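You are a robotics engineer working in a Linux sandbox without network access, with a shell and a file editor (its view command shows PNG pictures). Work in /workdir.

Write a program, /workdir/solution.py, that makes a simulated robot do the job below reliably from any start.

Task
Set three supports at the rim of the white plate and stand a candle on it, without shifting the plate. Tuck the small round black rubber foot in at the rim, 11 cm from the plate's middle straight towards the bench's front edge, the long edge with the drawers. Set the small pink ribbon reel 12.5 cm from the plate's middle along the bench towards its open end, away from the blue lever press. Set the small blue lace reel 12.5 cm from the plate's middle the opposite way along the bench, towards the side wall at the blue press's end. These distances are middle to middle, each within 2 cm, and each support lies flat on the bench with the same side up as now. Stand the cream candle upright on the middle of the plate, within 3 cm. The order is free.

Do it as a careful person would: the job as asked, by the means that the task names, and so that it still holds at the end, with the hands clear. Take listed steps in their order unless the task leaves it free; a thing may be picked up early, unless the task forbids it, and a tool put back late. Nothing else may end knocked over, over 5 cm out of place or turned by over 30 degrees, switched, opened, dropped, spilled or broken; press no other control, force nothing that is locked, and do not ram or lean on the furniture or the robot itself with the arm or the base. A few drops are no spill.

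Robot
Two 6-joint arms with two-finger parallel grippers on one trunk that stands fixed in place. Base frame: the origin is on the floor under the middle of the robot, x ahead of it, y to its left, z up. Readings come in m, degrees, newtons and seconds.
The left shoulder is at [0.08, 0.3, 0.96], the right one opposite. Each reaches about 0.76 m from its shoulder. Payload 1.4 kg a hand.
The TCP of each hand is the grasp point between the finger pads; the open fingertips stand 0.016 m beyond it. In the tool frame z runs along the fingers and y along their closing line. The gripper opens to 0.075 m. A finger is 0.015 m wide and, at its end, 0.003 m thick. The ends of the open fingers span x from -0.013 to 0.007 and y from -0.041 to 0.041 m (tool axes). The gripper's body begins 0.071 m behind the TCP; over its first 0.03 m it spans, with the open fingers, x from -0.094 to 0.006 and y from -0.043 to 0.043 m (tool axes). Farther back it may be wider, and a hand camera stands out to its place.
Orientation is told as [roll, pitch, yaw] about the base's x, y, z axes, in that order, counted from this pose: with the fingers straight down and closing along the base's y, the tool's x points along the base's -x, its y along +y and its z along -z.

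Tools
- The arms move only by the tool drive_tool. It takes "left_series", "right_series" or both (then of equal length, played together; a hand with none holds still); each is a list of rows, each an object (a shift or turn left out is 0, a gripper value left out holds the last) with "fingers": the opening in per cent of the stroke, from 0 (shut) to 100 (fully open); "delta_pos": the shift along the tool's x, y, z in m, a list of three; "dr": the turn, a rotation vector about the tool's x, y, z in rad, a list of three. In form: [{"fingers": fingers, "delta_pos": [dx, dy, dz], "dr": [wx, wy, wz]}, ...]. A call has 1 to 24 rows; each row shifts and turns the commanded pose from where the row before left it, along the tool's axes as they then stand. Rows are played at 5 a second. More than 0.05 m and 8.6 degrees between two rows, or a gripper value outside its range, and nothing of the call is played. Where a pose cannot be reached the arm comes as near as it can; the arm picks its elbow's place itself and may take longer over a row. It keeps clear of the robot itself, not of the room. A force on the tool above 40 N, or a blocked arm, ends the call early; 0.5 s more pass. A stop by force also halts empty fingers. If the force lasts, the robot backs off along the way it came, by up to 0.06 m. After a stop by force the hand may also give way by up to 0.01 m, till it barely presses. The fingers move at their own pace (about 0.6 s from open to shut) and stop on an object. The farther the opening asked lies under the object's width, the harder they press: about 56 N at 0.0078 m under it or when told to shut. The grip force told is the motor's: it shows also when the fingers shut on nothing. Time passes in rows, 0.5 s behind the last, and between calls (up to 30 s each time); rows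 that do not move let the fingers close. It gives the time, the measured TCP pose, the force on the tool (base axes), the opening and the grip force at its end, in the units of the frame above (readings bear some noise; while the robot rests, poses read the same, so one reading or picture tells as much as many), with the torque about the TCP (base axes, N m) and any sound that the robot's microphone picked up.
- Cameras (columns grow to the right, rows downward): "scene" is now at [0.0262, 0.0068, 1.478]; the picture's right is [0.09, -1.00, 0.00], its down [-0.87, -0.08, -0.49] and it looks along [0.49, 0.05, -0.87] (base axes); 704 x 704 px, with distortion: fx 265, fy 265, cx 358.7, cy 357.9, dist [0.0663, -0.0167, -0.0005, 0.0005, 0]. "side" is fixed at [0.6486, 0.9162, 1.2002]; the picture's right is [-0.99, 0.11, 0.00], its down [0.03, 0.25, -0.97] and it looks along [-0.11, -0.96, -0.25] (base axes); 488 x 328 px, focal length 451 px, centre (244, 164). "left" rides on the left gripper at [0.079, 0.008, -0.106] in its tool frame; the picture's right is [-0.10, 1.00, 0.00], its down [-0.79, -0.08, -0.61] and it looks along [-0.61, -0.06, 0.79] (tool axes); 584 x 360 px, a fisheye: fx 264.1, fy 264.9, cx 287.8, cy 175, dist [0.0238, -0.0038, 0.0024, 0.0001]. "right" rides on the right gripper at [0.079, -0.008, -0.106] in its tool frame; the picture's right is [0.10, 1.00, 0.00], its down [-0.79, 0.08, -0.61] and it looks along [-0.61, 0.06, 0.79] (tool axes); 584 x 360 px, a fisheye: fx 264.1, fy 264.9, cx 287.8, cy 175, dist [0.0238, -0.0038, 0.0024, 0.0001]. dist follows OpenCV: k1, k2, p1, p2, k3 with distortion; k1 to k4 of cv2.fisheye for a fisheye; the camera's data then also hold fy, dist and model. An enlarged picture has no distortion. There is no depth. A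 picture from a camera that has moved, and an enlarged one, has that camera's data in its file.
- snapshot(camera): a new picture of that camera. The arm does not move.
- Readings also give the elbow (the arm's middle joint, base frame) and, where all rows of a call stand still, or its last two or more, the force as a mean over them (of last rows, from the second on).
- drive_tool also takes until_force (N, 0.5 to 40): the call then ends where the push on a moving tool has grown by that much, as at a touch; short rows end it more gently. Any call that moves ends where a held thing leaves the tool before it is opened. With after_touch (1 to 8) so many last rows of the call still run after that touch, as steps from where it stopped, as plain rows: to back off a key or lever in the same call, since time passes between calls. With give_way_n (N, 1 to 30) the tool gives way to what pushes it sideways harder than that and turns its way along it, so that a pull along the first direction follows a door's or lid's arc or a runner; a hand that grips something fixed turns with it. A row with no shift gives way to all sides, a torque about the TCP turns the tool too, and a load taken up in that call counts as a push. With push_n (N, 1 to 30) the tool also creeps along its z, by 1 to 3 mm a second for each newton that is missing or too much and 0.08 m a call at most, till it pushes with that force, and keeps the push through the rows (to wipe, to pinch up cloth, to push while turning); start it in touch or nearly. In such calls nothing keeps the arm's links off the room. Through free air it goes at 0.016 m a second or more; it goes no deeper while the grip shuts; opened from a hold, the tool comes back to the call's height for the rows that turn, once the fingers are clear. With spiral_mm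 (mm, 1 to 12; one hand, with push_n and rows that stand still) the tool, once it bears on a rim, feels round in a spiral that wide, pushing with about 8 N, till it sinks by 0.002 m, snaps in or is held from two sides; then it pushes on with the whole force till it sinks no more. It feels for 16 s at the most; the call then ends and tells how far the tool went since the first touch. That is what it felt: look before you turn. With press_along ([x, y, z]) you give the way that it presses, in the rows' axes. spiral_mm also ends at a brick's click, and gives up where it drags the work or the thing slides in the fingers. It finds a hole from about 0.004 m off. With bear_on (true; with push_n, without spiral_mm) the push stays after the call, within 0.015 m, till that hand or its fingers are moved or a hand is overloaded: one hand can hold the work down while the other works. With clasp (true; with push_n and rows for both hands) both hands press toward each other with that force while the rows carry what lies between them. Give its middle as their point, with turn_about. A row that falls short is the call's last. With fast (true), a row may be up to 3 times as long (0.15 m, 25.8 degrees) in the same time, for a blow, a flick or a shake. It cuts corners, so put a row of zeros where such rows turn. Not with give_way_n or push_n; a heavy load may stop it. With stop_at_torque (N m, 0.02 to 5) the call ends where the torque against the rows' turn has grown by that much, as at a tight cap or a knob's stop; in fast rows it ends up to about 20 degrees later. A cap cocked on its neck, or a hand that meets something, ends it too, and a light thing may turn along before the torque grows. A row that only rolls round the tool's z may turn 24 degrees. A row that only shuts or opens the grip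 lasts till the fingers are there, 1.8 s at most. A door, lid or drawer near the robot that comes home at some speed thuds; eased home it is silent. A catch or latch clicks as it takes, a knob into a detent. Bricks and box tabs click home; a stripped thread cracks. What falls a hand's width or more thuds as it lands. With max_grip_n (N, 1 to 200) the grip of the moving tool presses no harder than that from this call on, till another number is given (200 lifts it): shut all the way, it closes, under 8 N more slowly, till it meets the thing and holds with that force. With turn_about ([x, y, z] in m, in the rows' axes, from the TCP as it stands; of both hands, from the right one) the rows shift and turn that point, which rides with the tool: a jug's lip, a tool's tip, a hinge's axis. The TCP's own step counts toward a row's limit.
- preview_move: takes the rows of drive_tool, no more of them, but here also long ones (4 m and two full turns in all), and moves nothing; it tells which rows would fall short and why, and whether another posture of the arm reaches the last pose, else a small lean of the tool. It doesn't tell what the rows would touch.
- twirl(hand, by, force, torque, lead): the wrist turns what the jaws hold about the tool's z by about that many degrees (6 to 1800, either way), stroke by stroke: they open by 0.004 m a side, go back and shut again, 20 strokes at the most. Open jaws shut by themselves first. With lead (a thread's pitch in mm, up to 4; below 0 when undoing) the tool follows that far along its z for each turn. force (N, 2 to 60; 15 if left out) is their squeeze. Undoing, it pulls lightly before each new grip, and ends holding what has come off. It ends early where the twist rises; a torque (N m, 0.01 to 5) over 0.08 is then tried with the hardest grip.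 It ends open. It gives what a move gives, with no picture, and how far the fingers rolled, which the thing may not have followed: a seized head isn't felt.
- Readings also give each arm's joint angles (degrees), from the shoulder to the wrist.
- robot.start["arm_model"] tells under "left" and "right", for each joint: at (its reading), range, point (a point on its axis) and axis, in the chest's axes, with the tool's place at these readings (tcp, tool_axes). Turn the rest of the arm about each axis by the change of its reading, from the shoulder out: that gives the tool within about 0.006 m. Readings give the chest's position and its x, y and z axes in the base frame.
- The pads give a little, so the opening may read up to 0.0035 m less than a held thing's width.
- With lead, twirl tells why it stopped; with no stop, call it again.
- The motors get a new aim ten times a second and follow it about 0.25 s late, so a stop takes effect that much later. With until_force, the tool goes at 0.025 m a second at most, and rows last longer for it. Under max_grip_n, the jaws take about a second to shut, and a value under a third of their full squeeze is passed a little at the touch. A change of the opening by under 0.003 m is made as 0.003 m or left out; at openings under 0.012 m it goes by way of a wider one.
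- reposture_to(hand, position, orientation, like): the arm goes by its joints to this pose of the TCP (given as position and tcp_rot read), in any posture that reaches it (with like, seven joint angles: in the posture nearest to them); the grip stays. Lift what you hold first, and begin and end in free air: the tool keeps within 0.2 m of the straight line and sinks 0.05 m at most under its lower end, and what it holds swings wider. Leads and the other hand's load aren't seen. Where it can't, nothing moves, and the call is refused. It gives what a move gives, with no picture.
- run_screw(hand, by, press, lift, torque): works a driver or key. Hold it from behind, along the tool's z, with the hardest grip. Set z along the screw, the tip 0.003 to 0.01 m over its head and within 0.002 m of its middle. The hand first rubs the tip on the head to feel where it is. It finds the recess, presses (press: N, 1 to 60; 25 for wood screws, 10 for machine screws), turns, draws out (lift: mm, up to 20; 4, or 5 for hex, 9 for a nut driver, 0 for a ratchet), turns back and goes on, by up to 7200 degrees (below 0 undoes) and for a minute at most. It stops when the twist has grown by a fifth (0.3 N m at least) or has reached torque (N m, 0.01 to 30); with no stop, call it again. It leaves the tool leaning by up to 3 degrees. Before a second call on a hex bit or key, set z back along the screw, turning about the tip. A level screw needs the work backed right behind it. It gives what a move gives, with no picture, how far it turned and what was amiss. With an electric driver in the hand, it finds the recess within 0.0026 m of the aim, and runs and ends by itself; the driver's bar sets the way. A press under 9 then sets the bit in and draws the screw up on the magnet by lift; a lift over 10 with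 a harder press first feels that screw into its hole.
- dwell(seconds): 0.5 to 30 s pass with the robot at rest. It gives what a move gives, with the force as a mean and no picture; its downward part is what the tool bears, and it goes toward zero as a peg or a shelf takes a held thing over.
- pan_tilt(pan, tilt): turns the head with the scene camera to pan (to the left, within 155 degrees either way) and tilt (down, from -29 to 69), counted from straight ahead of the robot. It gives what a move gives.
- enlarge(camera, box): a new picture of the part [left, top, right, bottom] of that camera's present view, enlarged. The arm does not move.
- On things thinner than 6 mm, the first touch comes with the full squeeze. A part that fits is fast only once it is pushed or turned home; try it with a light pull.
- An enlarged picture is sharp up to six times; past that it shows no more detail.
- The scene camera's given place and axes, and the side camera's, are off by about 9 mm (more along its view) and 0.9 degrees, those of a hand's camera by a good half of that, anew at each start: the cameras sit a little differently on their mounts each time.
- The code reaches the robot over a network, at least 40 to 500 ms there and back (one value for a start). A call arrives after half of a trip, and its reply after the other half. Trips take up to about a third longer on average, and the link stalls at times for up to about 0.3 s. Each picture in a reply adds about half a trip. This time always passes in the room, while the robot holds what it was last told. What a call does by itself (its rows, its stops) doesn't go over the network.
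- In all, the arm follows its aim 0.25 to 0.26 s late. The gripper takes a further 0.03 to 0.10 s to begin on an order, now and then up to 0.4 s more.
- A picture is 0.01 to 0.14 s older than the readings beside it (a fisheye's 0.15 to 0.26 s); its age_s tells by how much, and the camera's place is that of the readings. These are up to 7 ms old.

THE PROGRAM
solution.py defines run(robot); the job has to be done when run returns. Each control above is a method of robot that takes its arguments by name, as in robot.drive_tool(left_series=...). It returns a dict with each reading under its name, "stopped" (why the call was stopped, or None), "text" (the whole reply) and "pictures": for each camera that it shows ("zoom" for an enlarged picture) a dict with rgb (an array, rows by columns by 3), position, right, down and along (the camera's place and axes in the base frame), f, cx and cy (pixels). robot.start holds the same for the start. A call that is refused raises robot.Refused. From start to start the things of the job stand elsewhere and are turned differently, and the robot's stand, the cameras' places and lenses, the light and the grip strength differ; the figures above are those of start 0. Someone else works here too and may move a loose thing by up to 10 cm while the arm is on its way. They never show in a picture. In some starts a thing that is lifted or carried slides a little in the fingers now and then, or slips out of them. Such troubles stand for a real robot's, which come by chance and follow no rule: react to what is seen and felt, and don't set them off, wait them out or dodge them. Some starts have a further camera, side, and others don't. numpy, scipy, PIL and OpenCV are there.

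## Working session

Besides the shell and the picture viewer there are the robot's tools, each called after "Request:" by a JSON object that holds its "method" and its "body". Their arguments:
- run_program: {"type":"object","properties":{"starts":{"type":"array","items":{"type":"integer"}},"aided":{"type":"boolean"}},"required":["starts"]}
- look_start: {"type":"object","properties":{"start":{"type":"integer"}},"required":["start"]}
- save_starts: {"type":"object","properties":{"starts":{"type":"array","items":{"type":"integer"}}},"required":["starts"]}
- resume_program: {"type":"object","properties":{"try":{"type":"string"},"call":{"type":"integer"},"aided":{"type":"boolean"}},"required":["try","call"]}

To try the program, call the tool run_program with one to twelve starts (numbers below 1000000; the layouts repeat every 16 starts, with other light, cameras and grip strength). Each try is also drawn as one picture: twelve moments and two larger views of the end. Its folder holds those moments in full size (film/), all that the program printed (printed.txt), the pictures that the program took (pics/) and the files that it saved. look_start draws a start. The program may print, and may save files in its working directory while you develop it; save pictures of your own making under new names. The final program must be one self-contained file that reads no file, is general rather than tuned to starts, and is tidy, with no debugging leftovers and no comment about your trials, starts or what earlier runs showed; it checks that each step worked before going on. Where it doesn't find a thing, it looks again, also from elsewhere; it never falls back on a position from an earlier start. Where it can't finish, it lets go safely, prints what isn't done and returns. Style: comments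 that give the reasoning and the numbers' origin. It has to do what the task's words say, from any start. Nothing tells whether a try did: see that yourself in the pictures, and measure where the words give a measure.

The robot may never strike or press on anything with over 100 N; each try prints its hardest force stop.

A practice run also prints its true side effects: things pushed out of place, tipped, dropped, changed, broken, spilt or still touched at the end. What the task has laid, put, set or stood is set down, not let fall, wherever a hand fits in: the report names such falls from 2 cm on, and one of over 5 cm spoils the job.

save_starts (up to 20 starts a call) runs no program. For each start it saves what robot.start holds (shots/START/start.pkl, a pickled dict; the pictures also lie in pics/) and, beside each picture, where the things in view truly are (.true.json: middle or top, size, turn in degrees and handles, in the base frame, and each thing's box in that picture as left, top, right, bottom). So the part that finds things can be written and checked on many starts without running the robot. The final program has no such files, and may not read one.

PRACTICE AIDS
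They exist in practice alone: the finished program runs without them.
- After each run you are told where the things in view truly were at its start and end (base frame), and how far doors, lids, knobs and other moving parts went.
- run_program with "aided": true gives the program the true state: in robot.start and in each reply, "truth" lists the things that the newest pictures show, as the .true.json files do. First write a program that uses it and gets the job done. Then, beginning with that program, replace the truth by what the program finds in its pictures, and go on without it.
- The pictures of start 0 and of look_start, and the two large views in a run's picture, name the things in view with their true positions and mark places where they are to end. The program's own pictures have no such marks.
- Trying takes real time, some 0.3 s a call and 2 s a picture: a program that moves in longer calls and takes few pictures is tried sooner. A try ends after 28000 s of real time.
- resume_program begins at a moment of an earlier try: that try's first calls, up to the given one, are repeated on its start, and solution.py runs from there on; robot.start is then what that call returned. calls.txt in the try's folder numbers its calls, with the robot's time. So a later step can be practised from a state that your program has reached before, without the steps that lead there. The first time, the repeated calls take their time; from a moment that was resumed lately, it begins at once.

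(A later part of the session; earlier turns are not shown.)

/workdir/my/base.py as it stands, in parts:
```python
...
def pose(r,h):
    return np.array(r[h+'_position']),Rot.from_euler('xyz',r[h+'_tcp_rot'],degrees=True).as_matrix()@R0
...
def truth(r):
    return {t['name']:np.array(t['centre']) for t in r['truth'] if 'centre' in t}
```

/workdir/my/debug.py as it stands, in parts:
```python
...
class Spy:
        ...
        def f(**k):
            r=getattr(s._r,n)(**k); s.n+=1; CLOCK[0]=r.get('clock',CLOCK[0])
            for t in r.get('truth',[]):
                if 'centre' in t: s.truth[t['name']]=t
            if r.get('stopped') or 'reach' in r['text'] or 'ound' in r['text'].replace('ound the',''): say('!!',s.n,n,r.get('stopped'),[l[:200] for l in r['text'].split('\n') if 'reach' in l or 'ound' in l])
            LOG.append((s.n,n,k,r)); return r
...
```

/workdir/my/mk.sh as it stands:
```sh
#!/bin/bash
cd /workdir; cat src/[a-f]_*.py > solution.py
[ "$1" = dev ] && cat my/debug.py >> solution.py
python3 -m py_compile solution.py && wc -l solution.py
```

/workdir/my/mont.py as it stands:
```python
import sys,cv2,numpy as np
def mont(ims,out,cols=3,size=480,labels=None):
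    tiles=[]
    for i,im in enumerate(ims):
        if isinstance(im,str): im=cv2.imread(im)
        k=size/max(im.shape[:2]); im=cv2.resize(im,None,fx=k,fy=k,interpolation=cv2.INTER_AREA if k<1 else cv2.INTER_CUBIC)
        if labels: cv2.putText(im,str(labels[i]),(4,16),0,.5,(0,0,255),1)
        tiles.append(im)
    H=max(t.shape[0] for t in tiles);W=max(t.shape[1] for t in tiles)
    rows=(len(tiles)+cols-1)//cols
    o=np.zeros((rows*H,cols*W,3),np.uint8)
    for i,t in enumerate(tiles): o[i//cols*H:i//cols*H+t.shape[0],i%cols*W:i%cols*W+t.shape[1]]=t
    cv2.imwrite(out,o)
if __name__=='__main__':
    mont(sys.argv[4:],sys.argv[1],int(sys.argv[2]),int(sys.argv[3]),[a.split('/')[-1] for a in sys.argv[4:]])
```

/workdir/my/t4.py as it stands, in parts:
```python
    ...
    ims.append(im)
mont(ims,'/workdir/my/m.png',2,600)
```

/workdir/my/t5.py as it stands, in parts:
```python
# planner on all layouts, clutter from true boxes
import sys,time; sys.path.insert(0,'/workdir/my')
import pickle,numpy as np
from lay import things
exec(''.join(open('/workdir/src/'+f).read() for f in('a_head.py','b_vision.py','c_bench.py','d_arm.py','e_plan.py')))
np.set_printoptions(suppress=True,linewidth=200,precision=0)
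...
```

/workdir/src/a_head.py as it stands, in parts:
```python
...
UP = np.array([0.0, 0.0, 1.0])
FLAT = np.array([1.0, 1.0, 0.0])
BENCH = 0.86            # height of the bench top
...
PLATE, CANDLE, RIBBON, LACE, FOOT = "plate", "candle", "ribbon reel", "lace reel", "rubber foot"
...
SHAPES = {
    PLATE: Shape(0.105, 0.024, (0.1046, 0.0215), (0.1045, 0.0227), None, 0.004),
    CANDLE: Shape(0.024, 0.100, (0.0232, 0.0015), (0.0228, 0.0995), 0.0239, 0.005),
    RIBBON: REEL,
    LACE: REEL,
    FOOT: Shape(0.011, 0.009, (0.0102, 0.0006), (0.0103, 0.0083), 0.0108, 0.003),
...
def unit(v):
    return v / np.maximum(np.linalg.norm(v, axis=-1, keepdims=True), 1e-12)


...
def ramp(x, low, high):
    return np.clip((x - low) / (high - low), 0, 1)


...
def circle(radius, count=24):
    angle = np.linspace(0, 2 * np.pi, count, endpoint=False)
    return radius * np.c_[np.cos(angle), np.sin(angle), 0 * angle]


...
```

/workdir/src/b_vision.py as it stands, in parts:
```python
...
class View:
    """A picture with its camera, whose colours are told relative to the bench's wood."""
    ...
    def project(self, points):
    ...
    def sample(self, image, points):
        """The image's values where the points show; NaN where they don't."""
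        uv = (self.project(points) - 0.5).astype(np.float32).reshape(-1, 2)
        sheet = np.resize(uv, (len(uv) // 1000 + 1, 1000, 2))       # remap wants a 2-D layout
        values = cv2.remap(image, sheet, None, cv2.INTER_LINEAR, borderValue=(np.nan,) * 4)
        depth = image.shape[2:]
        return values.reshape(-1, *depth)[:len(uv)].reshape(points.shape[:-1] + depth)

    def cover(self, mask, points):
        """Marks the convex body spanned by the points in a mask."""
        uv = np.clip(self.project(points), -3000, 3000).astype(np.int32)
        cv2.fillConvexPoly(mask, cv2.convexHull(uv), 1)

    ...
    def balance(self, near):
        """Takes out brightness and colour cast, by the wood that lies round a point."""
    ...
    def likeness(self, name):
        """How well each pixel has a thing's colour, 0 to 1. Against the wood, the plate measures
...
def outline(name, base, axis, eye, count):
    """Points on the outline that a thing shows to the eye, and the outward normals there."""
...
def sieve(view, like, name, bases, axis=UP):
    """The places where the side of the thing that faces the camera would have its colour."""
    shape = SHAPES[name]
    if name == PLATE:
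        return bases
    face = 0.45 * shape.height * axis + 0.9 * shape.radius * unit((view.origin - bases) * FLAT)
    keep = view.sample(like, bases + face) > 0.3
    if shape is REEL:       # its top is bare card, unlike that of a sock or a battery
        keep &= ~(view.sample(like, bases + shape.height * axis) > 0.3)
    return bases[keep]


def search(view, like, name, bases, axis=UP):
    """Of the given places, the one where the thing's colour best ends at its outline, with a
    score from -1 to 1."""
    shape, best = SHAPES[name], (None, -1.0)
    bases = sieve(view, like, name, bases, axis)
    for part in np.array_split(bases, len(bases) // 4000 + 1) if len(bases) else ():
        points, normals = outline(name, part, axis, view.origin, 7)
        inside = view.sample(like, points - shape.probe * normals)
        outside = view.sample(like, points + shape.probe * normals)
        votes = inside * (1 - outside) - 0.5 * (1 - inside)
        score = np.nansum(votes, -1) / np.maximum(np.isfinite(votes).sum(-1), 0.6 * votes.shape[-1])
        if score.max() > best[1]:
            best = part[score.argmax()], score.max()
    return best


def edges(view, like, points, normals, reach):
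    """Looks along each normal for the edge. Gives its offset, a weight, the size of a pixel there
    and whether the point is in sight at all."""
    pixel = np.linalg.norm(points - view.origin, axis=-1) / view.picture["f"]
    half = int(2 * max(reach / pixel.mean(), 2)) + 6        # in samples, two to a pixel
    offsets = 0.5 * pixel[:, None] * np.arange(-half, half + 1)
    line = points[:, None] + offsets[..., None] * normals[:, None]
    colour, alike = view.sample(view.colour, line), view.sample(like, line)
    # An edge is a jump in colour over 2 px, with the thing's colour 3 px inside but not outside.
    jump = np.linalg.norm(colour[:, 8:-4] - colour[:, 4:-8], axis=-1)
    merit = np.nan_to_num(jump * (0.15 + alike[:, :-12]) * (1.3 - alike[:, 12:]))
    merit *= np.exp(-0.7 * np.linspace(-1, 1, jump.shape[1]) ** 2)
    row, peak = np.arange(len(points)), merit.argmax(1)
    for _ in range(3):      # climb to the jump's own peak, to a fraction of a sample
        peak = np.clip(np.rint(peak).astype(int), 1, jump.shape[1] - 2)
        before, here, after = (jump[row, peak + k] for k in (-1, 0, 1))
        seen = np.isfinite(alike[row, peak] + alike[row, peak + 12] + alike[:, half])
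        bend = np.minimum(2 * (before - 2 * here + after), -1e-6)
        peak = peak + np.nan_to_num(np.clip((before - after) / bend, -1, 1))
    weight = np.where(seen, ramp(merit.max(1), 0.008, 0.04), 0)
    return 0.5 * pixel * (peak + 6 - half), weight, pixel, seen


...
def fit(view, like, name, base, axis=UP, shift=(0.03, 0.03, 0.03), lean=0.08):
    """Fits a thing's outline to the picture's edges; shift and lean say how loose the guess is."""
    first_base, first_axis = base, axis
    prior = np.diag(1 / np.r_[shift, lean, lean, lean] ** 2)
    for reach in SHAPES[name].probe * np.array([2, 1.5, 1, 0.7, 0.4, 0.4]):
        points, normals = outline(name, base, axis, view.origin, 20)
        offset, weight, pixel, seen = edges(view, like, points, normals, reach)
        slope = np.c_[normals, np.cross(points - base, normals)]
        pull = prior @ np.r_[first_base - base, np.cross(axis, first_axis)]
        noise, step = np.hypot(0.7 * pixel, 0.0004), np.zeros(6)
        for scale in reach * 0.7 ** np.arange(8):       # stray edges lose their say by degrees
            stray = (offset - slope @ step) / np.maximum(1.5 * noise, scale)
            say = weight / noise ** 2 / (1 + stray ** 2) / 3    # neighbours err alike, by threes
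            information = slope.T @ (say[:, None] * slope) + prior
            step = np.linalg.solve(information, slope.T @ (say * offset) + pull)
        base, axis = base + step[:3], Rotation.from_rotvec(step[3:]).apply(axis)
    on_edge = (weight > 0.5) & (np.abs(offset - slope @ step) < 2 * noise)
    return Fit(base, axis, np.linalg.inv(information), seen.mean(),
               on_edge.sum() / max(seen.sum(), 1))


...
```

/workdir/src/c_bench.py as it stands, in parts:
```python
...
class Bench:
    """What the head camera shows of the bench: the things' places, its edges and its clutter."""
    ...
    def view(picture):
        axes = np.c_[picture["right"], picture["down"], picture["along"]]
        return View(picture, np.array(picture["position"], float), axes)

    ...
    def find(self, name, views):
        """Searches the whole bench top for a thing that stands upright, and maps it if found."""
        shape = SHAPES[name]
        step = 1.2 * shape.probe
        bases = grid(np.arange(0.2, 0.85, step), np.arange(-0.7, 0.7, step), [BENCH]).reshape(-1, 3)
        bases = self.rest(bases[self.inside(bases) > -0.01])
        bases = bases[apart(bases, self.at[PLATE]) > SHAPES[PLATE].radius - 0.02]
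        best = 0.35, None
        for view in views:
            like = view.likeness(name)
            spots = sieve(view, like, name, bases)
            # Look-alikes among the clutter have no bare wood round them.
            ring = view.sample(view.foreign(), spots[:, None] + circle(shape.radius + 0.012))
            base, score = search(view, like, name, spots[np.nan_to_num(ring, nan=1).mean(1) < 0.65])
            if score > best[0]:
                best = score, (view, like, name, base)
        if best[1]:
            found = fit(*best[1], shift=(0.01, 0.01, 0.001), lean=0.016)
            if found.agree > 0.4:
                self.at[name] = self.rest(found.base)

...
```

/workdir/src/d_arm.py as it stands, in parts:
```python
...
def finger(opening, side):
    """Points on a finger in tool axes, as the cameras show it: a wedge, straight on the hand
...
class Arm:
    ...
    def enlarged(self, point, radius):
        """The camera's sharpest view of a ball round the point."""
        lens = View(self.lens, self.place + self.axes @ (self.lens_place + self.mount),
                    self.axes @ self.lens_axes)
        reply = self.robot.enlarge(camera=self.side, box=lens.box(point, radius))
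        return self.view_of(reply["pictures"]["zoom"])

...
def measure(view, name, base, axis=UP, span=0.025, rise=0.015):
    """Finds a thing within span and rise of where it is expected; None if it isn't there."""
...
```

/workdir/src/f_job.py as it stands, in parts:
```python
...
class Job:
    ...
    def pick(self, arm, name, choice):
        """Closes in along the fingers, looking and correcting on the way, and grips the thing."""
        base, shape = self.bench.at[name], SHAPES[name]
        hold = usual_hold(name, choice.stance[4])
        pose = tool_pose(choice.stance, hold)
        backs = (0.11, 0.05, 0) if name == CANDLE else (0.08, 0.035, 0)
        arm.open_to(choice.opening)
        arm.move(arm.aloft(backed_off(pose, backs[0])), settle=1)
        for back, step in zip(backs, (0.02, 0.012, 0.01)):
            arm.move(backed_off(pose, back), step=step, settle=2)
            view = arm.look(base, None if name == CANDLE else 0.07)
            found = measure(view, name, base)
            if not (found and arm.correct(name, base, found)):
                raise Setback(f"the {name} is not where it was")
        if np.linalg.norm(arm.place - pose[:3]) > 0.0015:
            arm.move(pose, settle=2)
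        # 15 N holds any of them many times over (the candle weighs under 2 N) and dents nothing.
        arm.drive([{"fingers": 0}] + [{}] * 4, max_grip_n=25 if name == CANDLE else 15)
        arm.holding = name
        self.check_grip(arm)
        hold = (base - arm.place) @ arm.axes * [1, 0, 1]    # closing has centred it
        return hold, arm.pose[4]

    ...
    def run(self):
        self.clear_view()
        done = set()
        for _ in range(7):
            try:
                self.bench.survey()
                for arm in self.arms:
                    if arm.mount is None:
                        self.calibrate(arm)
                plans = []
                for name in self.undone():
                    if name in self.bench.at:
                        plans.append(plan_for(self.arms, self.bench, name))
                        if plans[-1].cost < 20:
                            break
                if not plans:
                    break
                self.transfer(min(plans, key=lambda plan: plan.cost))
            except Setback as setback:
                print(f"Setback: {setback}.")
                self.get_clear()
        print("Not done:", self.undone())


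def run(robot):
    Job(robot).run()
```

```bash
cd /workdir; head -48 runs/005_start1/log.txt | cut -c1-220; tail -1 runs/005_start1/log.txt
```

```text
   1.7   #1 mv l [ 399.  301. 1000.] [-0.  1.] err [-1.   0.2 -0.7] [-0.3 -0.   0.1] aim [ 0.3  0.  -0.1] F [-4.4, 0.4, -2.3] w 75.0 st 5.4
   5.0   #2 mv l [ 270.  580. 1040.] [50. 20.] err [ 0.8 -1.1  0.5] [ 0.4  0.2 -0.7] aim [-0.2  0.1  0.7] F [-3.9, -6.2, -5.5] w 75.0 st 0.0
   6.9   #3 mv r [ 398. -299. 1000.] [0. 0.] err [-0.5  0.  -2.8] [-0.3  0.4  0.1] aim [ 0.3 -0.4 -0.1] F [-4.1, 0.2, -2.8] w 75.0 st 11.7
  10.2   #4 mv r [ 270. -580. 1040.] [-50.  20.] err [0.8 2.3 2.4] [-0.3 -0.6  0.6] aim [ 0.2  0.1 -0.6] F [-0.1, -0.2, -0.7] w 75.0 st 0.0
  11.6 #9 SURVEY [599.  -4.] ang 0.0 cand [-76. 273.] e[3.5 1.7] ribb [-98. 275.] e[4.5 3.6] lace [-103.  -79.] e[ 1.  -0.7] rubb [  39. -250.] e[ 0.2 -0.1]
  18.5   #10 mv l [ 408.  104. 1020.] [-29.  20.] err [0.  2.8 2.5] [-0.2 -0.4  1.2] aim [ 0.2  0.6 -0.5] F [-5.7, 5.0, -5.1] w 75.0 st 0.0
  19.6   #11 mv l [ 408.  104. 1020.] [-29.  20.] err [ 0.5 -0.4 -0.5] [0.1 0.3 0.2] aim [ 0.2  0.2 -0.7] F [-4.2, 2.2, -2.9] w 75.0 st 0.0
  26.7 mount left [  1.8  -4.7 -10.5]
  26.7   #19 see plate OK score 1.00 seen 0.72 agree 1.00 d [ 13.8 -34.   17.1] lean [-2.8  1.8] sd [2.3 1.  1.4 0.3 0.4]
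  26.7   cor plate True miss [-13.8  34.  -17.1] [1.8 2.8] shift [-11.3  22.5  -3.3] twist [-0.8  3.2 -1.8] sd [5.7 8.  3.1 0.8 0.5 2.1]
  31.7   #20 mv l [ 270.  580. 1040.] [50. 20.] err [ 0.2 -3.1 -0.5] [ 0.3  0.4 -0.4] aim [-0.3 -0.2  0.3] F [-3.7, -4.7, -4.7] w 75.0 st 0.0
  35.6   #21 mv r [ 411. -108. 1020.] [29. 20.] err [-1.7 -4.6  1.9] [ 0.1 -0.3 -1.1] aim [-0.2  0.5  0.5] F [-7.5, -4.6, -4.7] w 75.0 st 0.0
  36.7   #22 mv r [ 411. -108. 1020.] [29. 20.] err [ 0.6 -0.1 -0.2] [-0.3  0.1 -0. ] aim [0.  0.4 0.5] F [-6.4, -4.7, -4.7] w 75.0 st 0.0
  43.4 mount right [-7.4 -3.9  1.9]
  43.4   #30 see plate OK score 1.00 seen 0.72 agree 1.00 d [ 19.7 -21.   -8.9] lean [0.5 3.4] sd [1.7 1.5 1.6 0.3 0.4]
  43.4   cor plate True miss [-19.7  21.    8.9] [ 3.4 -0.5] shift [-18.7   5.    2.4] twist [-3.1 -2.  -0.6] sd [3.7 8.4 3.1 0.9 0.5 2.2]
  48.5   #31 mv r [ 270. -580. 1040.] [-50.  20.] err [-0.4  3.5 -1.5] [-0.   0.1  0.8] aim [ 0.3  0.2 -0.5] F [-4.9, 6.9, -6.1] w 75.0 st 0.0
  48.5 PLAN candle 0.2 left ('pick 0.0', array([-4., 53.]), 0.075)  0.1s
  52.9   #33 mv l [ 433.  275. 1016.] [-4. 53.] err [-1.7  1.8  1.3] [-0.9  0.2  0.1] aim [ 0.5 -0.  -0.1] F [-3.9, 1.4, -0.8] w 75.0 st 0.0
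  54.0   #34 mv l [ 433.  275. 1016.] [-4. 53.] err [1.  0.2 0.7] [ 0.  -0.2 -0.2] aim [0.5 0.2 0.1] F [-1.0, 0.0, 2.2] w 75.0 st 0.0
  55.1   #35 mv l [433. 275. 997.] [-4. 53.] err [ 0.4 -0.4  0.8] [ 0.2  0.1 -0. ] aim [0.2 0.1 0.1] F [0.5, 1.3, 2.3] w 75.0 st 0.0
  55.1   #36 see candle OK score 0.59 seen 1.00 agree 0.90 d [ 4.7 12.9  7.6] lean [-0.6 -1.8] sd [2.1 0.4 0.6 0.5 2.3]
  55.1   cor candle True miss [ -4.7 -12.9  -7.6] [-1.8  0.6] shift [-15.5  10.  -10.6] twist [-1.3  3.2 -3.9] sd [1.8 2.  1.4 0.8 0.7 1.2]
  57.6   #37 mv l [481. 272. 961.] [-4. 53.] err [-4.8 -1.8 -6.3] [-0.2  0.6  0.3] aim [ 0.4 -0.5 -0.2] F [-4.4, -0.2, -0.5] w 75.0 st 0.0
  58.7   #38 mv l [481. 272. 961.] [-4. 53.] err [ 2.9 -0.4  2.9] [ 0.2 -0.6 -0. ] aim [ 0.2  0.1 -0.2] F [-5.9, 0.7, -3.0] w 75.0 st 0.0
  59.8   #39 mv l [481. 272. 961.] [-4. 53.] err [ 2.9 -0.4  3.1] [ 0.2 -0.7  0.1] aim [ 0.   0.8 -0.2] F [-0.7, 0.4, 0.3] w 75.0 st 0.0
  59.8   #40 see candle OK score 0.70 seen 1.00 agree 0.70 d [ 37.2  -5.4 -24.1] lean [ 0.4 -1.2] sd [2.5 0.5 1.1 0.5 2.6]
  59.8   cor candle False miss [-37.2   5.4  24.1] [-1.2 -0.4] shift [-15.5  10.  -10.6] twist [-1.3  3.2 -3.9] sd [2.5 2.6 2.2 0.9 0.7 1.2]
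  59.8 CLEAR
  63.4   #42 mv l [ 435.  275. 1000.] [-4. 54.] err [ 2.7  0.7 -1.5] [ 0.   0.3 -0.1] aim [-0.   0.4 -0.1] F [4.9, -1.1, 1.4] w 75.0 st 0.0
  66.4   #43 mv l [ 270.  580. 1040.] [50. 20.] err [-3.6 -1.1 -1.8] [-0.3 -0.3  0. ] aim [-0.1  0.5 -0.1] F [-5.0, -6.0, -5.1] w 75.0 st 0.0
  67.8 #48 SURVEY [599.  -4.] ang 0.0 cand [-76. 273.] e[3.5 1.7] ribb [-98. 275.] e[4.5 3.5] lace [-103.  -79.] e[ 1.1 -0.7] rubb [  39. -250.] e[ 0.2 -0.1]
  67.8 PLAN candle 0.2 left ('pick 0.0', array([-4., 53.]), 0.075)  0.1s
  75.3   #50 mv l [ 433.  275. 1016.] [-4. 53.] err [-0.2  2.5  3.4] [-0.2  0.2  0.4] aim [ 0.5  0.3 -0.4] F [3.4, -1.2, 3.1] w 75.0 st 0.0
  76.4   #51 mv l [ 433.  275. 1016.] [-4. 53.] err [ 0.1 -0.3  0.4] [ 0.   0.1 -0.2] aim [ 0.5  0.2 -0.2] F [0.8, 0.7, 1.2] w 75.0 st 0.0
  77.4   #52 mv l [433. 275. 997.] [-4. 53.] err [ 0.1 -1.   0.6] [ 0.2 -0.2 -0.1] aim [ 0.3  0.4 -0.1] F [4.2, 1.3, 3.2] w 75.0 st 0.0
  77.4   #53 see candle OK score 0.62 seen 1.00 agree 0.93 d [0.4 0.7 0.2] lean [-0.4 -0.7] sd [1.8 0.5 0.5 0.5 2.2]
  77.4   cor candle True miss [-0.4 -0.7 -0.2] [-0.7  0.4] shift [-15.6   9.7 -10.8] twist [-1.3  3.2 -4.1] sd [1.7 2.  1.3 0.9 0.7 1.1]
  80.0   #54 mv l [481. 272. 961.] [-4. 53.] err [-4.5  0.1 -7.8] [0.3 0.8 0.1] aim [ 0.  -0.4 -0.2] F [-5.2, 0.4, -1.4] w 75.0 st 0.0
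  81.1   #55 mv l [481. 272. 961.] [-4. 53.] err [ 2.5 -0.9  4. ] [ 0.1 -0.7  0.1] aim [-0.   0.2 -0.2] F [2.1, 1.2, 1.4] w 75.0 st 0.0
  82.2   #56 mv l [481. 272. 961.] [-4. 53.] err [3.  0.7 4. ] [ 0.  -0.7 -0.1] aim [-0.   0.9 -0.1] F [0.2, -0.6, 1.4] w 75.0 st 0.0
  82.2   #57 see candle OK score 0.69 seen 1.00 agree 0.68 d [ 29.3  -4.7 -20.1] lean [ 1.1 -1.1] sd [2.3 0.6 0.8 0.6 2.7]
  82.2   cor candle False miss [-29.3   4.7  20.1] [-1.1 -1.1] shift [-15.6   9.7 -10.8] twist [-1.3  3.2 -4.1] sd [2.4 2.6 2.1 0.9 0.7 1.1]
  82.2 CLEAR
  86.1   #59 mv l [ 435.  275. 1000.] [-4. 54.] err [ 2.2  0.4 -3.2] [0.1 0.3 0. ] aim [-0.2  0.5 -0. ] F [6.2, -0.1, 1.9] w 75.0 st 0.0
  89.1   #60 mv l [ 270.  580. 1040.] [50. 20.] err [-3.  -1.5 -0.5] [-0.5 -0.3  0.1] aim [0.  0.5 0. ] F [-2.7, -4.2, -3.9] w 75.0 st 0.0
  90.5 #65 SURVEY [599.  -4.] ang 0.0 cand [-76. 273.] e[3.5 1.7] ribb [-98. 275.] e[4.5 3.5] lace [-103.  -79.] e[ 1.1 -0.7] rubb [  39. -250.] e[ 0.2 -0.1]
  90.5 PLAN candle 0.2 left ('pick 0.0', array([-4., 53.]), 0.075)  0.1s
 199.8 END calls 143 real 306
```

```bash
cd /workdir; cat > my/see.py <<'E'
# usage: see.py run calls... : redraws (and refits with the present code) the sightings
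import sys,warnings; sys.path.insert(0,'/workdir/my')
import pickle,numpy as np,cv2
from mont import mont
exec(''.join(open('/workdir/src/'+f).read() for f in('a_head.py','b_vision.py','c_bench.py','d_arm.py')))
np.set_printoptions(suppress=True,linewidth=200,precision=1)
def load(run):
    D=pickle.load(open(f'/workdir/runs/{run}/log.pkl','rb')); D['pics']={n:list(r['pictures'].values())[0] for n,_,k,r in D['log'] if r.get('pictures')}; return D
def view_of(D,e):
    p=D['pics'][e['n']]; v=View(p,e['origin'],e['axes']); v.blind=np.unpackbits(e['blind'])[:v.blind.size].reshape(v.blind.shape); return v.balance(e['base'])
def draw(v,im,name,base,axis,col):
    for p in v.project(outline(name,base,axis,v.origin,20)[0]): cv2.circle(im,tuple(int(round(a-.5)) for a in np.clip(p,-9e3,9e3)),1,col,-1)
def picture(v,e,f):
    im=v.picture['rgb'][:,:,::-1].copy(); im[v.blind>0]=im[v.blind>0]*.6+[60,0,0]
    draw(v,im,e['name'],e['base'],e['args'][0] if e['args'] else UP,(0,0,255))
    if f: draw(v,im,e['name'],f[0],f[1],(0,200,0))
    return im
if __name__=='__main__':
    ims=[];lab=[];like='-l' in sys.argv
    for a in sys.argv[1:]:
        if a=='-l': continue
        if 'start' in a: D=load(a); run=a; continue
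        n,_,nm=a.partition(':')
        for e in D['seen']:
            if e['n']==int(n) and e['name'].startswith(nm):
                v=view_of(D,e); f=measure(v,e['name'],e['base'],*e['args'],**e['kw'])
                print(run,n,e['name'],f and ((f.base-e['base'])*1000,np.degrees(f.axis[:2]),round(f.seen,2),round(f.agree,2)))
                ims.append(picture(v,e,f or e['fit'])); lab.append(f'{run[4:]} {n} {e["name"]}')
                if like: ims.append((np.nan_to_num(v.likeness(e['name']),nan=.3)*255).astype(np.uint8)[...,None].repeat(3,-1)); lab.append('')
    mont(ims,'/workdir/my/m.png',2 if len(ims)<5 or like else 3,584 if len(ims)<5 else 480,lab)
E
python3 my/see.py -l 005_start1 36 40
```

```text
005_start1 36 candle (array([ 4.7, 12.9,  7.6]), array([-0.6, -1.8]), np.float64(1.0), np.float64(0.9))
005_start1 40 candle (array([ 37.2,  -5.4, -24.1]), array([ 0.4, -1.2]), np.float64(1.0), np.float64(0.7))
```

View /workdir/my/m.png

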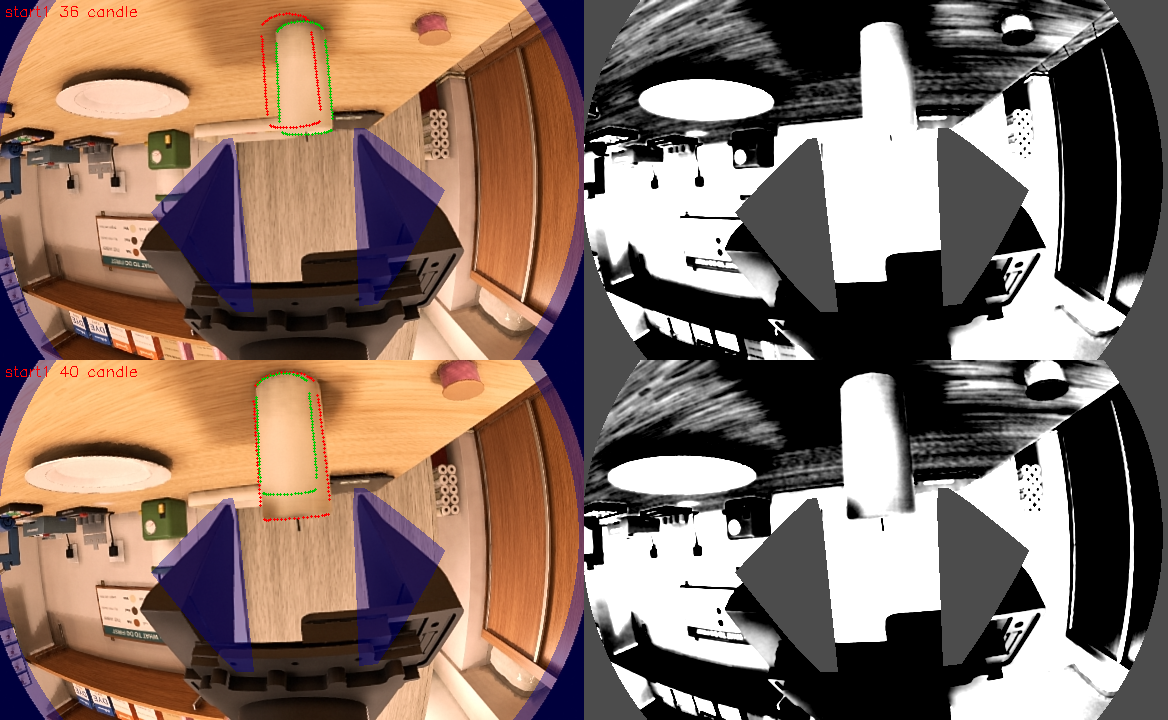

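```bash
cd /workdir; python3 - <<'E'
s=open('src/b_vision.py').read()
old=s[s.index('    # An edge is a jump in colour over 2 px'):s.index('    merit *= np.exp')]
new='''    # An edge is a jump in colour over 2 px, beyond the smooth shading over 6 px. It counts more
    # with the thing's colour 3 px inside and not outside; but the candle's shaded side takes on
    # the wood's colour.
    jump = np.linalg.norm(colour[:, 8:-4] - colour[:, 4:-8]
                          - (colour[:, 12:] - colour[:, :-12]) / 3, axis=-1)
    anyway = 1.0 if name == CANDLE else 0.15
    merit = (anyway + alike[:, :-12]) * (1 + 2 * anyway - alike[:, 12:]) / (1 + 2 * anyway) / (1 + anyway)
    merit = np.nan_to_num(jump * merit)
'''
s=s.replace(old,new).replace('def edges(view, like, points','def edges(view, like, name, points').replace('edges(view, like, points, normals, reach)','edges(view, like, name, points, normals, reach)')
s=s.replace('ramp(merit.max(1), 0.008, 0.04)','ramp(merit.max(1), 0.002, 0.012)')
open('src/b_vision.py','w').write(s)
E
python3 my/see.py 005_start1 36 40 57
cat > my/t6.py <<'E'
# candle fits in the exploration pictures, from perturbed guesses
from see import *
import base as B
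rng=np.random.default_rng(0); ims=[];lab=[]
for s in (1,3,4,6,12,13):
    log=pickle.load(open(f'/workdir/runs/004_start{s}/log.pkl','rb')); T={}
    for tag,k,r in log:
        if 'left_position' in r: last=r
        if 'truth' in r: T.update(B.truth(r))
        if tag in('candle pick0','candle pick1'):
            v=Bench.view(r['pictures']['left']); p,R=B.pose(last,'left')
            for side in(1,-1): v.cover(v.blind,p+np.r_[finger(.085,side),finger(.06,side)]@R.T)
            b=T['candle']*FLAT+BENCH*UP; v.balance(b)
            F=[measure(v,CANDLE,b+rng.normal(0,.005,3),span=.03,rise=.025) for _ in range(4)]
            print(s,tag,*[f and f'{(f.base-b)*1000} {f.agree:.2f}' for f in F])
            ims.append(picture(v,dict(name=CANDLE,base=b,args=()),F[0])[:260,160:420]); lab.append(s)
mont(ims,'/workdir/my/m.png',4,330,lab)
E
cd my; python3 t6.py
```

```text
005_start1 36 candle (array([ 4.1, 12.7,  7.8]), array([-0.1, -1.8]), np.float64(1.0), np.float64(0.96))
005_start1 40 candle (array([-0.3,  2.4,  0.6]), array([-0.2, -0.9]), np.float64(1.0), np.float64(1.0))
005_start1 57 candle (array([ 0.2,  1.6, -0.1]), array([-0.6, -0.6]), np.float64(1.0), np.float64(0.99))
1 candle pick0 [ 8.8  8.3 -2.1] 1.00 [ 8.8  8.3 -2.1] 1.00 [ 8.8  8.3 -2.1] 1.00 [ 8.8  8.3 -2.1] 1.00
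1 candle pick1 [15.5  5.5  7.7] 0.96 [16.3  5.4  7.5] 0.97 [15.8  5.4  7.6] 0.95 [16.3  5.4  7.5] 0.96
3 candle pick0 [-2.2 13.6 11.7] 0.90 [-2.2 13.6 11.7] 0.90 [-2.2 13.6 11.7] 0.90 [-2.2 13.6 11.7] 0.91
3 candle pick1 [-5.  12.2 10.5] 0.87 [-4.7 12.2 10.6] 0.88 [-4.7 12.2 10.6] 0.87 [-4.7 12.2 10.5] 0.88
4 candle pick0 [ 1.7  6.6 15.5] 0.96 [ 1.8  6.6 15.4] 0.97 [ 1.5  6.6 15.6] 0.96 [ 1.5  6.6 15.6] 0.96
4 candle pick1 [7.2 5.2 9.7] 0.99 [7.2 5.2 9.7] 0.99 [7.3 5.2 9.6] 0.99 [7.2 5.2 9.7] 0.99
6 candle pick0 [ 4.8  2.2 -5.8] 1.00 [ 4.8  2.2 -5.8] 1.00 [ 4.8  2.2 -5.8] 1.00 [ 4.8  2.2 -5.8] 1.00
6 candle pick1 [ 3.1  0.3 -6.2] 1.00 [ 3.1  0.4 -6.3] 1.00 [ 3.1  0.4 -6.2] 1.00 [ 3.1  0.4 -6.2] 1.00
12 candle pick0 [ -4.3  -6.3 -28.4] 0.67 [ -5.5  -6.6 -15.1] 0.70 [ -4.5  -6.4 -21.9] 0.68 [ -4.7  -6.5 -21.6] 0.67
12 candle pick1 None None None None
13 candle pick0 [6.8 0.4 2.4] 0.98 [6.7 0.4 2.4] 0.98 [  7.7  -0.  -12.5] 0.72 [  7.7  -0.  -12.6] 0.72
13 candle pick1 None None None None
```

View /workdir/my/m.png

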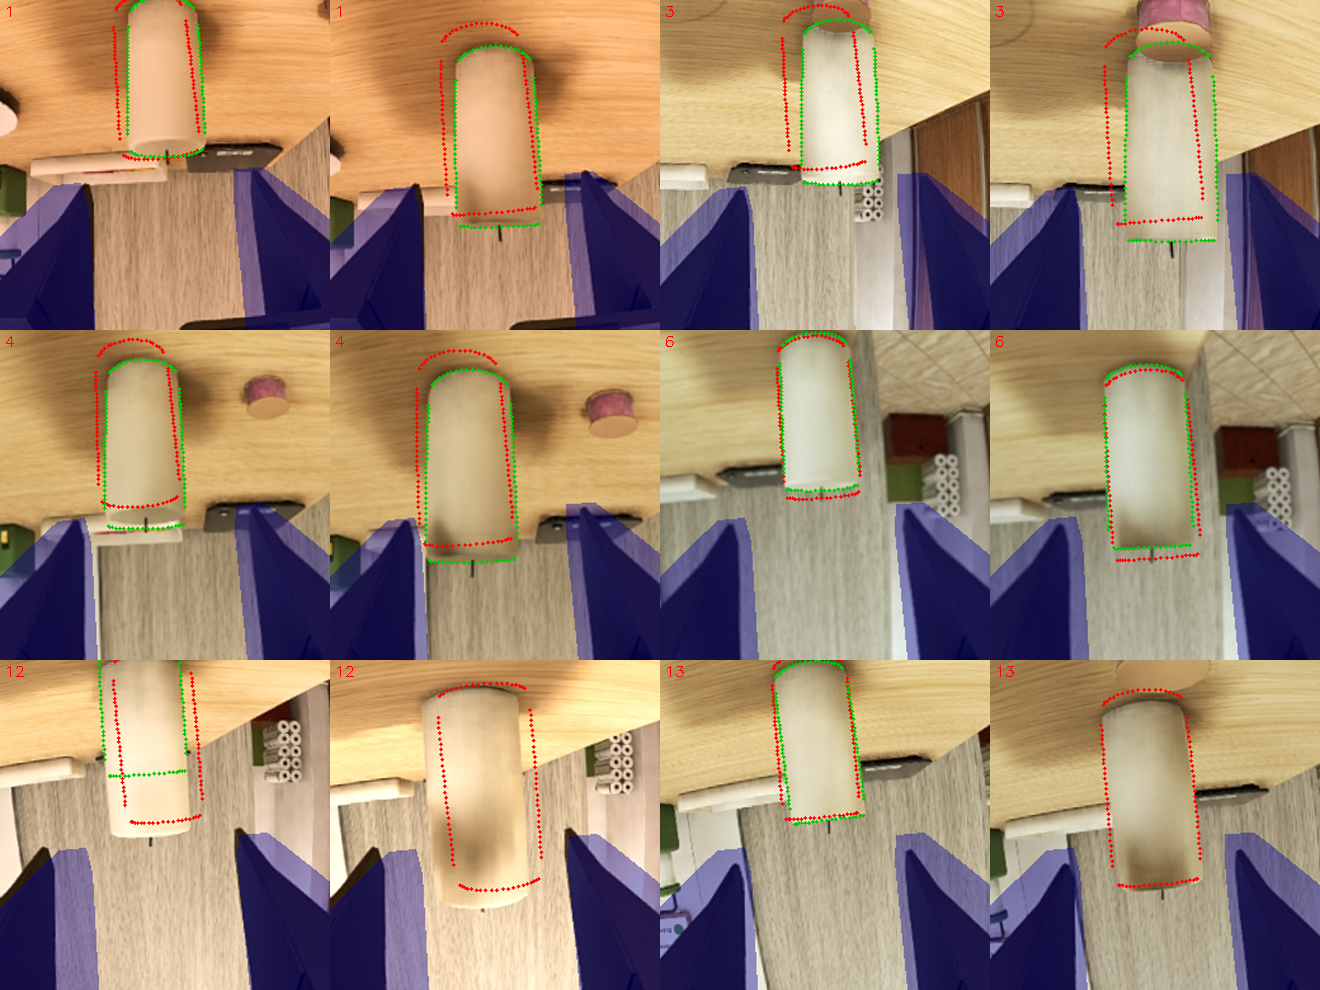

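```bash
cd /workdir; python3 - <<'E'
s=open('src/b_vision.py').read()
old=s[s.index('        inside = view.sample(like, points - shape.probe'):s.index('        score = np.nansum(votes')]
new='''        probe = shape.probe * normals
        if name == CANDLE:      # hardly a colour of its own, but long, sharp edges
            far_in, inside, outside, far_out = (view.sample(view.colour, points + k * probe)
                                                for k in (-3, -1, 1, 3))
            jump = np.linalg.norm(outside - inside - (far_out - far_in) / 3, axis=-1)
            votes = ramp(jump, 0.01, 0.045) * (0.7 + 0.3 * view.sample(like, points - 5 * probe))
        else:
            inside, outside = view.sample(like, points - probe), view.sample(like, points + probe)
            votes = inside * (1 - outside) - 0.5 * (1 - inside)
'''
s=s.replace(old,new)
s=s.replace('''    face = 0.45 * shape.height * axis + 0.9 * shape.radius * unit((view.origin - bases) * FLAT)
    keep = view.sample(like, bases + face) > 0.3
''','''    face = bases + 0.9 * shape.radius * unit((view.origin - bases) * FLAT)
    keep = np.fmax(*(view.sample(like, face + share * shape.height * axis)
                     for share in (0.3, 0.55))) > 0.3
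''')
s=s.replace("for reach in SHAPES[name].probe * np.array([2, 1.5, 1, 0.7, 0.4, 0.4]):","for reach in max(SHAPES[name].probe, 0.0025) * np.array([2, 1.5, 1, 0.7, 0.4, 0.4]):")
open('src/b_vision.py','w').write(s)
s=open('src/a_head.py').read()
s=s.replace('0.0239, 0.005)','0.0239, 0.0017)')
open('src/a_head.py','w').write(s)
E
sed -i 's/print(s,tag,/import time; t=time.time(); print(s,tag,"%.2f"%search(v,v.likeness(CANDLE),CANDLE,b+grid(*[np.arange(-.024,.024,.002)]*3).reshape(-1,3))[1],"%.1fs"%(time.time()-t),/' my/t6.py
python3 my/see.py 005_start1 36 40 57; cd my; python3 t6.py;  python3 t4.py
```

```text
005_start1 36 candle (array([ 4. , 12.7,  7.8]), array([-0. , -1.8]), np.float64(1.0), np.float64(0.96))
005_start1 40 candle (array([-0.4,  2.4,  0.6]), array([-0.1, -0.9]), np.float64(1.0), np.float64(1.0))
005_start1 57 candle (array([ 0.2,  1.6, -0. ]), array([-0.7, -0.6]), np.float64(1.0), np.float64(0.99))
1 candle pick0 0.94 0.2s [ 8.8  8.3 -2.1] 1.00 [ 8.8  8.3 -2.1] 1.00 [ 8.8  8.3 -2.1] 1.00 [ 8.8  8.3 -2.1] 1.00
1 candle pick1 0.90 0.2s [14.8  5.6  7.9] 0.97 [14.8  5.6  7.9] 0.98 [14.8  5.6  7.9] 0.97 [14.8  5.6  7.9] 0.98
3 candle pick0 0.90 0.2s [-2.1 13.6 11.7] 0.90 [-2.2 13.6 11.7] 0.90 [-2.2 13.6 11.7] 0.90 [-2.2 13.6 11.7] 0.90
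3 candle pick1 0.77 0.2s [-22.8   9.2   7.1] 0.78 [-4.8 12.2 10.5] 0.87 [-4.4 12.3 10.6] 0.87 [-3.4 12.6 11. ] 0.88
4 candle pick0 0.94 0.2s [ 1.6  6.6 15.5] 0.96 [ 1.7  6.6 15.5] 0.96 [ 1.4  6.6 15.6] 0.96 [ 8.4  5.6 10.9] 0.98
4 candle pick1 0.83 0.2s [7.2 5.2 9.7] 0.99 [7.1 5.2 9.7] 0.99 [7.2 5.2 9.7] 0.99 [7.2 5.2 9.7] 0.99
6 candle pick0 0.95 0.2s [ 4.7  2.2 -5.8] 1.00 [ 4.7  2.2 -5.8] 1.00 [ 4.7  2.2 -5.8] 1.00 [ 4.7  2.2 -5.8] 1.00
6 candle pick1 0.96 0.2s [ 3.8 -0.2 -4.2] 0.94 [ 4.   0.3 -5.6] 0.99 [ 3.1  0.3 -6.2] 1.00 [ 4.1  0.3 -5.6] 0.99
12 candle pick0 0.97 0.2s [-7.3 -7.2  6.5] 1.00 [-7.5 -7.2  6.5] 1.00 [-7.2 -7.2  6.5] 1.00 [-7.3 -7.2  6.5] 1.00
12 candle pick1 0.89 0.2s [-8.2 -7.   5.2] 0.98 [-8.2 -7.   5.2] 0.98 [-8.2 -7.   5.2] 0.98 [-8.2 -7.   5.2] 0.98
13 candle pick0 0.88 0.1s [6.7 0.5 2.4] 0.99 [6.6 0.4 2.5] 0.99 [6.6 0.4 2.5] 0.99 [6.7 0.4 2.5] 0.99
13 candle pick1 0.79 0.2s [ 7.7 -1.   3.4] 1.00 [ 7.6 -1.   3.4] 1.00 [ 7.6 -1.   3.4] 1.00 [ 7.6 -1.   3.4] 1.00
1 1.7s ang 0.0 [30.1 47.8] plate [-18.6   8.1] cand [3.3 1.5] ribb [4.2 3.1] lace [ 1.  -0.2] rubb [ 0.2 -0. ]
3 1.5s ang 0.0 [37.8 62. ] plate [14.1  2. ] cand [  -0.3 -852.5] ribb [0.9 0.9] lace [1.6 0.2] rubb [ 2.8 -2.6]
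4 1.6s ang 0.0 [27.4 51.5] plate [ 4.7 -0.1] cand [-0.4  0.1] ribb [-0.9  0.1] lace None rubb [ 1.5 -0.4]
6 1.3s ang 0.5 [30.1 35.2] plate [-15.7 -13.7] cand [-3.3 -2.9] ribb [-1.6 -1.3] lace [ 5.4 -4.1] rubb [ 7. -5.]
12 1.5s ang 0.0 [34.9 49.9] plate [-19.3  22.2] cand [4.4 3.5] ribb [3.5 0.7] lace [ 1.1 -0.7] rubb [ 1.2 -0.7]
13 1.4s ang 0.5 [31.1 51.4] plate [-2.7 -0.7] cand [-2.5 -1.3] ribb [-3.3 -2.4] lace [ 2.2 -1.7] rubb [ 5.9 -2.5]
```

```bash
cd /workdir; python3 - <<'E'
s=open('src/f_job.py').read()
s=s.replace('''        for back, step in zip(backs, (0.02, 0.012, 0.01)):''','''        for back, step, span in zip(backs, (0.02, 0.012, 0.01), (0.03, 0.01, 0.008)):''')
s=s.replace("found = measure(view, name, base)\n","found = measure(view, name, base, span=span, rise=0.7 * span)\n")
s=s.replace("for _ in range(7):","for _ in range(6):")
open('src/f_job.py','w').write(s)
s=open('src/c_bench.py').read()
s=s.replace("best = 0.35, None","best = (0.65 if name == CANDLE else 0.35), None")
open('src/c_bench.py','w').write(s)
E
my/mk.sh dev
```

```text
1057 solution.py
```

Request:
{"method": "run_program", "body": {"starts": [1], "aided": true}}

```text
start 1: the program ran to its end; ended at 232 s after 167 calls; force stops 0; side effects: none; picture: runs/006_start1/film.png
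truly, at the start (base frame, m): rubber foot middle [0.547, -0.262, 0.864], turned 175.0 degrees; bench front edge top [0.455, -0.332, 0.86], turned -90.0 degrees; ribbon reel middle [0.515, 0.384, 0.87], turned 44.0 degrees; bench top top [0.855, -0.332, 0.86], turned -90.0 degrees; lace reel middle [0.514, -0.215, 0.87], turned 44.0 degrees; candle middle [0.539, 0.259, 0.91], turned 32.0 degrees; plate middle [0.618, -0.012, 0.872], turned -90.0 degrees; laundry soap bar middle [0.41, -0.391, 0.877], turned -90.0 degrees; middle bench drawer middle [0.522, -0.332, 0.722], slid to 0.0 (shut 0.0, open 0.328); battery tester contact arm middle [0.468, -0.496, 0.956], turned to 95.0 degrees (shut 0.0, open 95.0); left bench drawer middle [0.522, 0.174, 0.721], slid to 0.0 (shut 0.0, open 0.328); battery tester middle [0.453, -0.531, 0.902], turned -90.0 degrees; battery tester test button middle [0.438, -0.551, 0.877], slid to -0.0 (shut 0.0, open 0.002); rechargeable battery middle [0.663, -0.406, 0.871], turned 17.0 degrees; rechargeable battery middle [0.676, -0.448, 0.871], turned -76.0 degrees; rechargeable battery middle [0.702, -0.396, 0.871], turned 62.0 degrees
truly, at the end (base frame, m): rubber foot middle [0.547, -0.262, 0.864], turned 175.0 degrees; bench front edge top [0.455, -0.332, 0.86], turned -90.0 degrees; ribbon reel middle [0.515, 0.384, 0.87], turned 44.0 degrees; bench top top [0.855, -0.332, 0.86], turned -90.0 degrees; lace reel middle [0.514, -0.215, 0.87], turned 44.0 degrees; candle middle [0.615, 0.012, 0.915], turned 11.0 degrees; plate middle [0.618, -0.012, 0.872], turned -90.0 degrees; battery tester contact arm middle [0.487, -0.475, 0.956], turned to 94.2 degrees (shut 0.0, open 95.0); battery tester test button middle [0.465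, -0.533, 0.877], slid to -0.0 (shut 0.0, open 0.002); battery tester middle [0.477, -0.511, 0.902], turned -83.0 degrees; laundry soap bar middle [0.41, -0.391, 0.877], turned -90.0 degrees; checked tea towel middle [0.472, -0.852, 0.861], its own corners [[0.349, -0.726, 0.861], [0.345, -0.965, 0.861], [0.586, -0.972, 0.861], [0.591, -0.733, 0.861]], 100% lying open; rolled socks middle [0.636, -0.62, 0.883]; rechargeable battery middle [0.658, -0.49, 0.871], turned -174.0 degrees; press stud middle [0.64, -0.758, 0.866], turned -90.0 degrees; press stud middle [0.647, -0.79, 0.866], turned -90.0 degrees
truly, parts that move: middle bench drawer slides from 0 (shut) to 328 (open) mm: 0 at the start, 0 to 0 on the way, 0 at the end; battery tester contact arm turns from 0 (shut) to 95 (open) degrees: 95 at the start, 94.2 to 95 on the way, 94.2 at the end; left bench drawer slides from 0 (shut) to 328 (open) mm: 0 at the start, 0 to 0 on the way, 0 at the end; battery tester test button slides from 0 (shut) to 2 (open) mm: -0 at the start, -0 to -0 on the way, -0 at the end; kitchen scale tare button slides from 0 (shut) to 2 (open) mm: -0 at the start, -0 to -0 on the way, -0 at the end; clothes peg jaw turns from 0 (shut) to 17 (open) degrees: -0 at the start, -0 to -0 on the way, -0 at the end; clothes peg jaw turns from 0 (shut) to 17 (open) degrees: -0 at the start, -0 to -0 on the way, -0 at the end; clothes peg jaw turns from 0 (shut) to 17 (open) degrees: -0 at the start, -0 to -0 on the way, -0 at the end
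Setback: the candle keeps sliding in the fingers.
Setback: the candle is not where it was.
Setback: the candle is not where it was.
Setback: the candle is not in the fingers.
Setback: the candle is not where it was.
Setback: the candle is not where it was.
Not done: ['candle', 'ribbon reel', 'lace reel', 'rubber foot']
```

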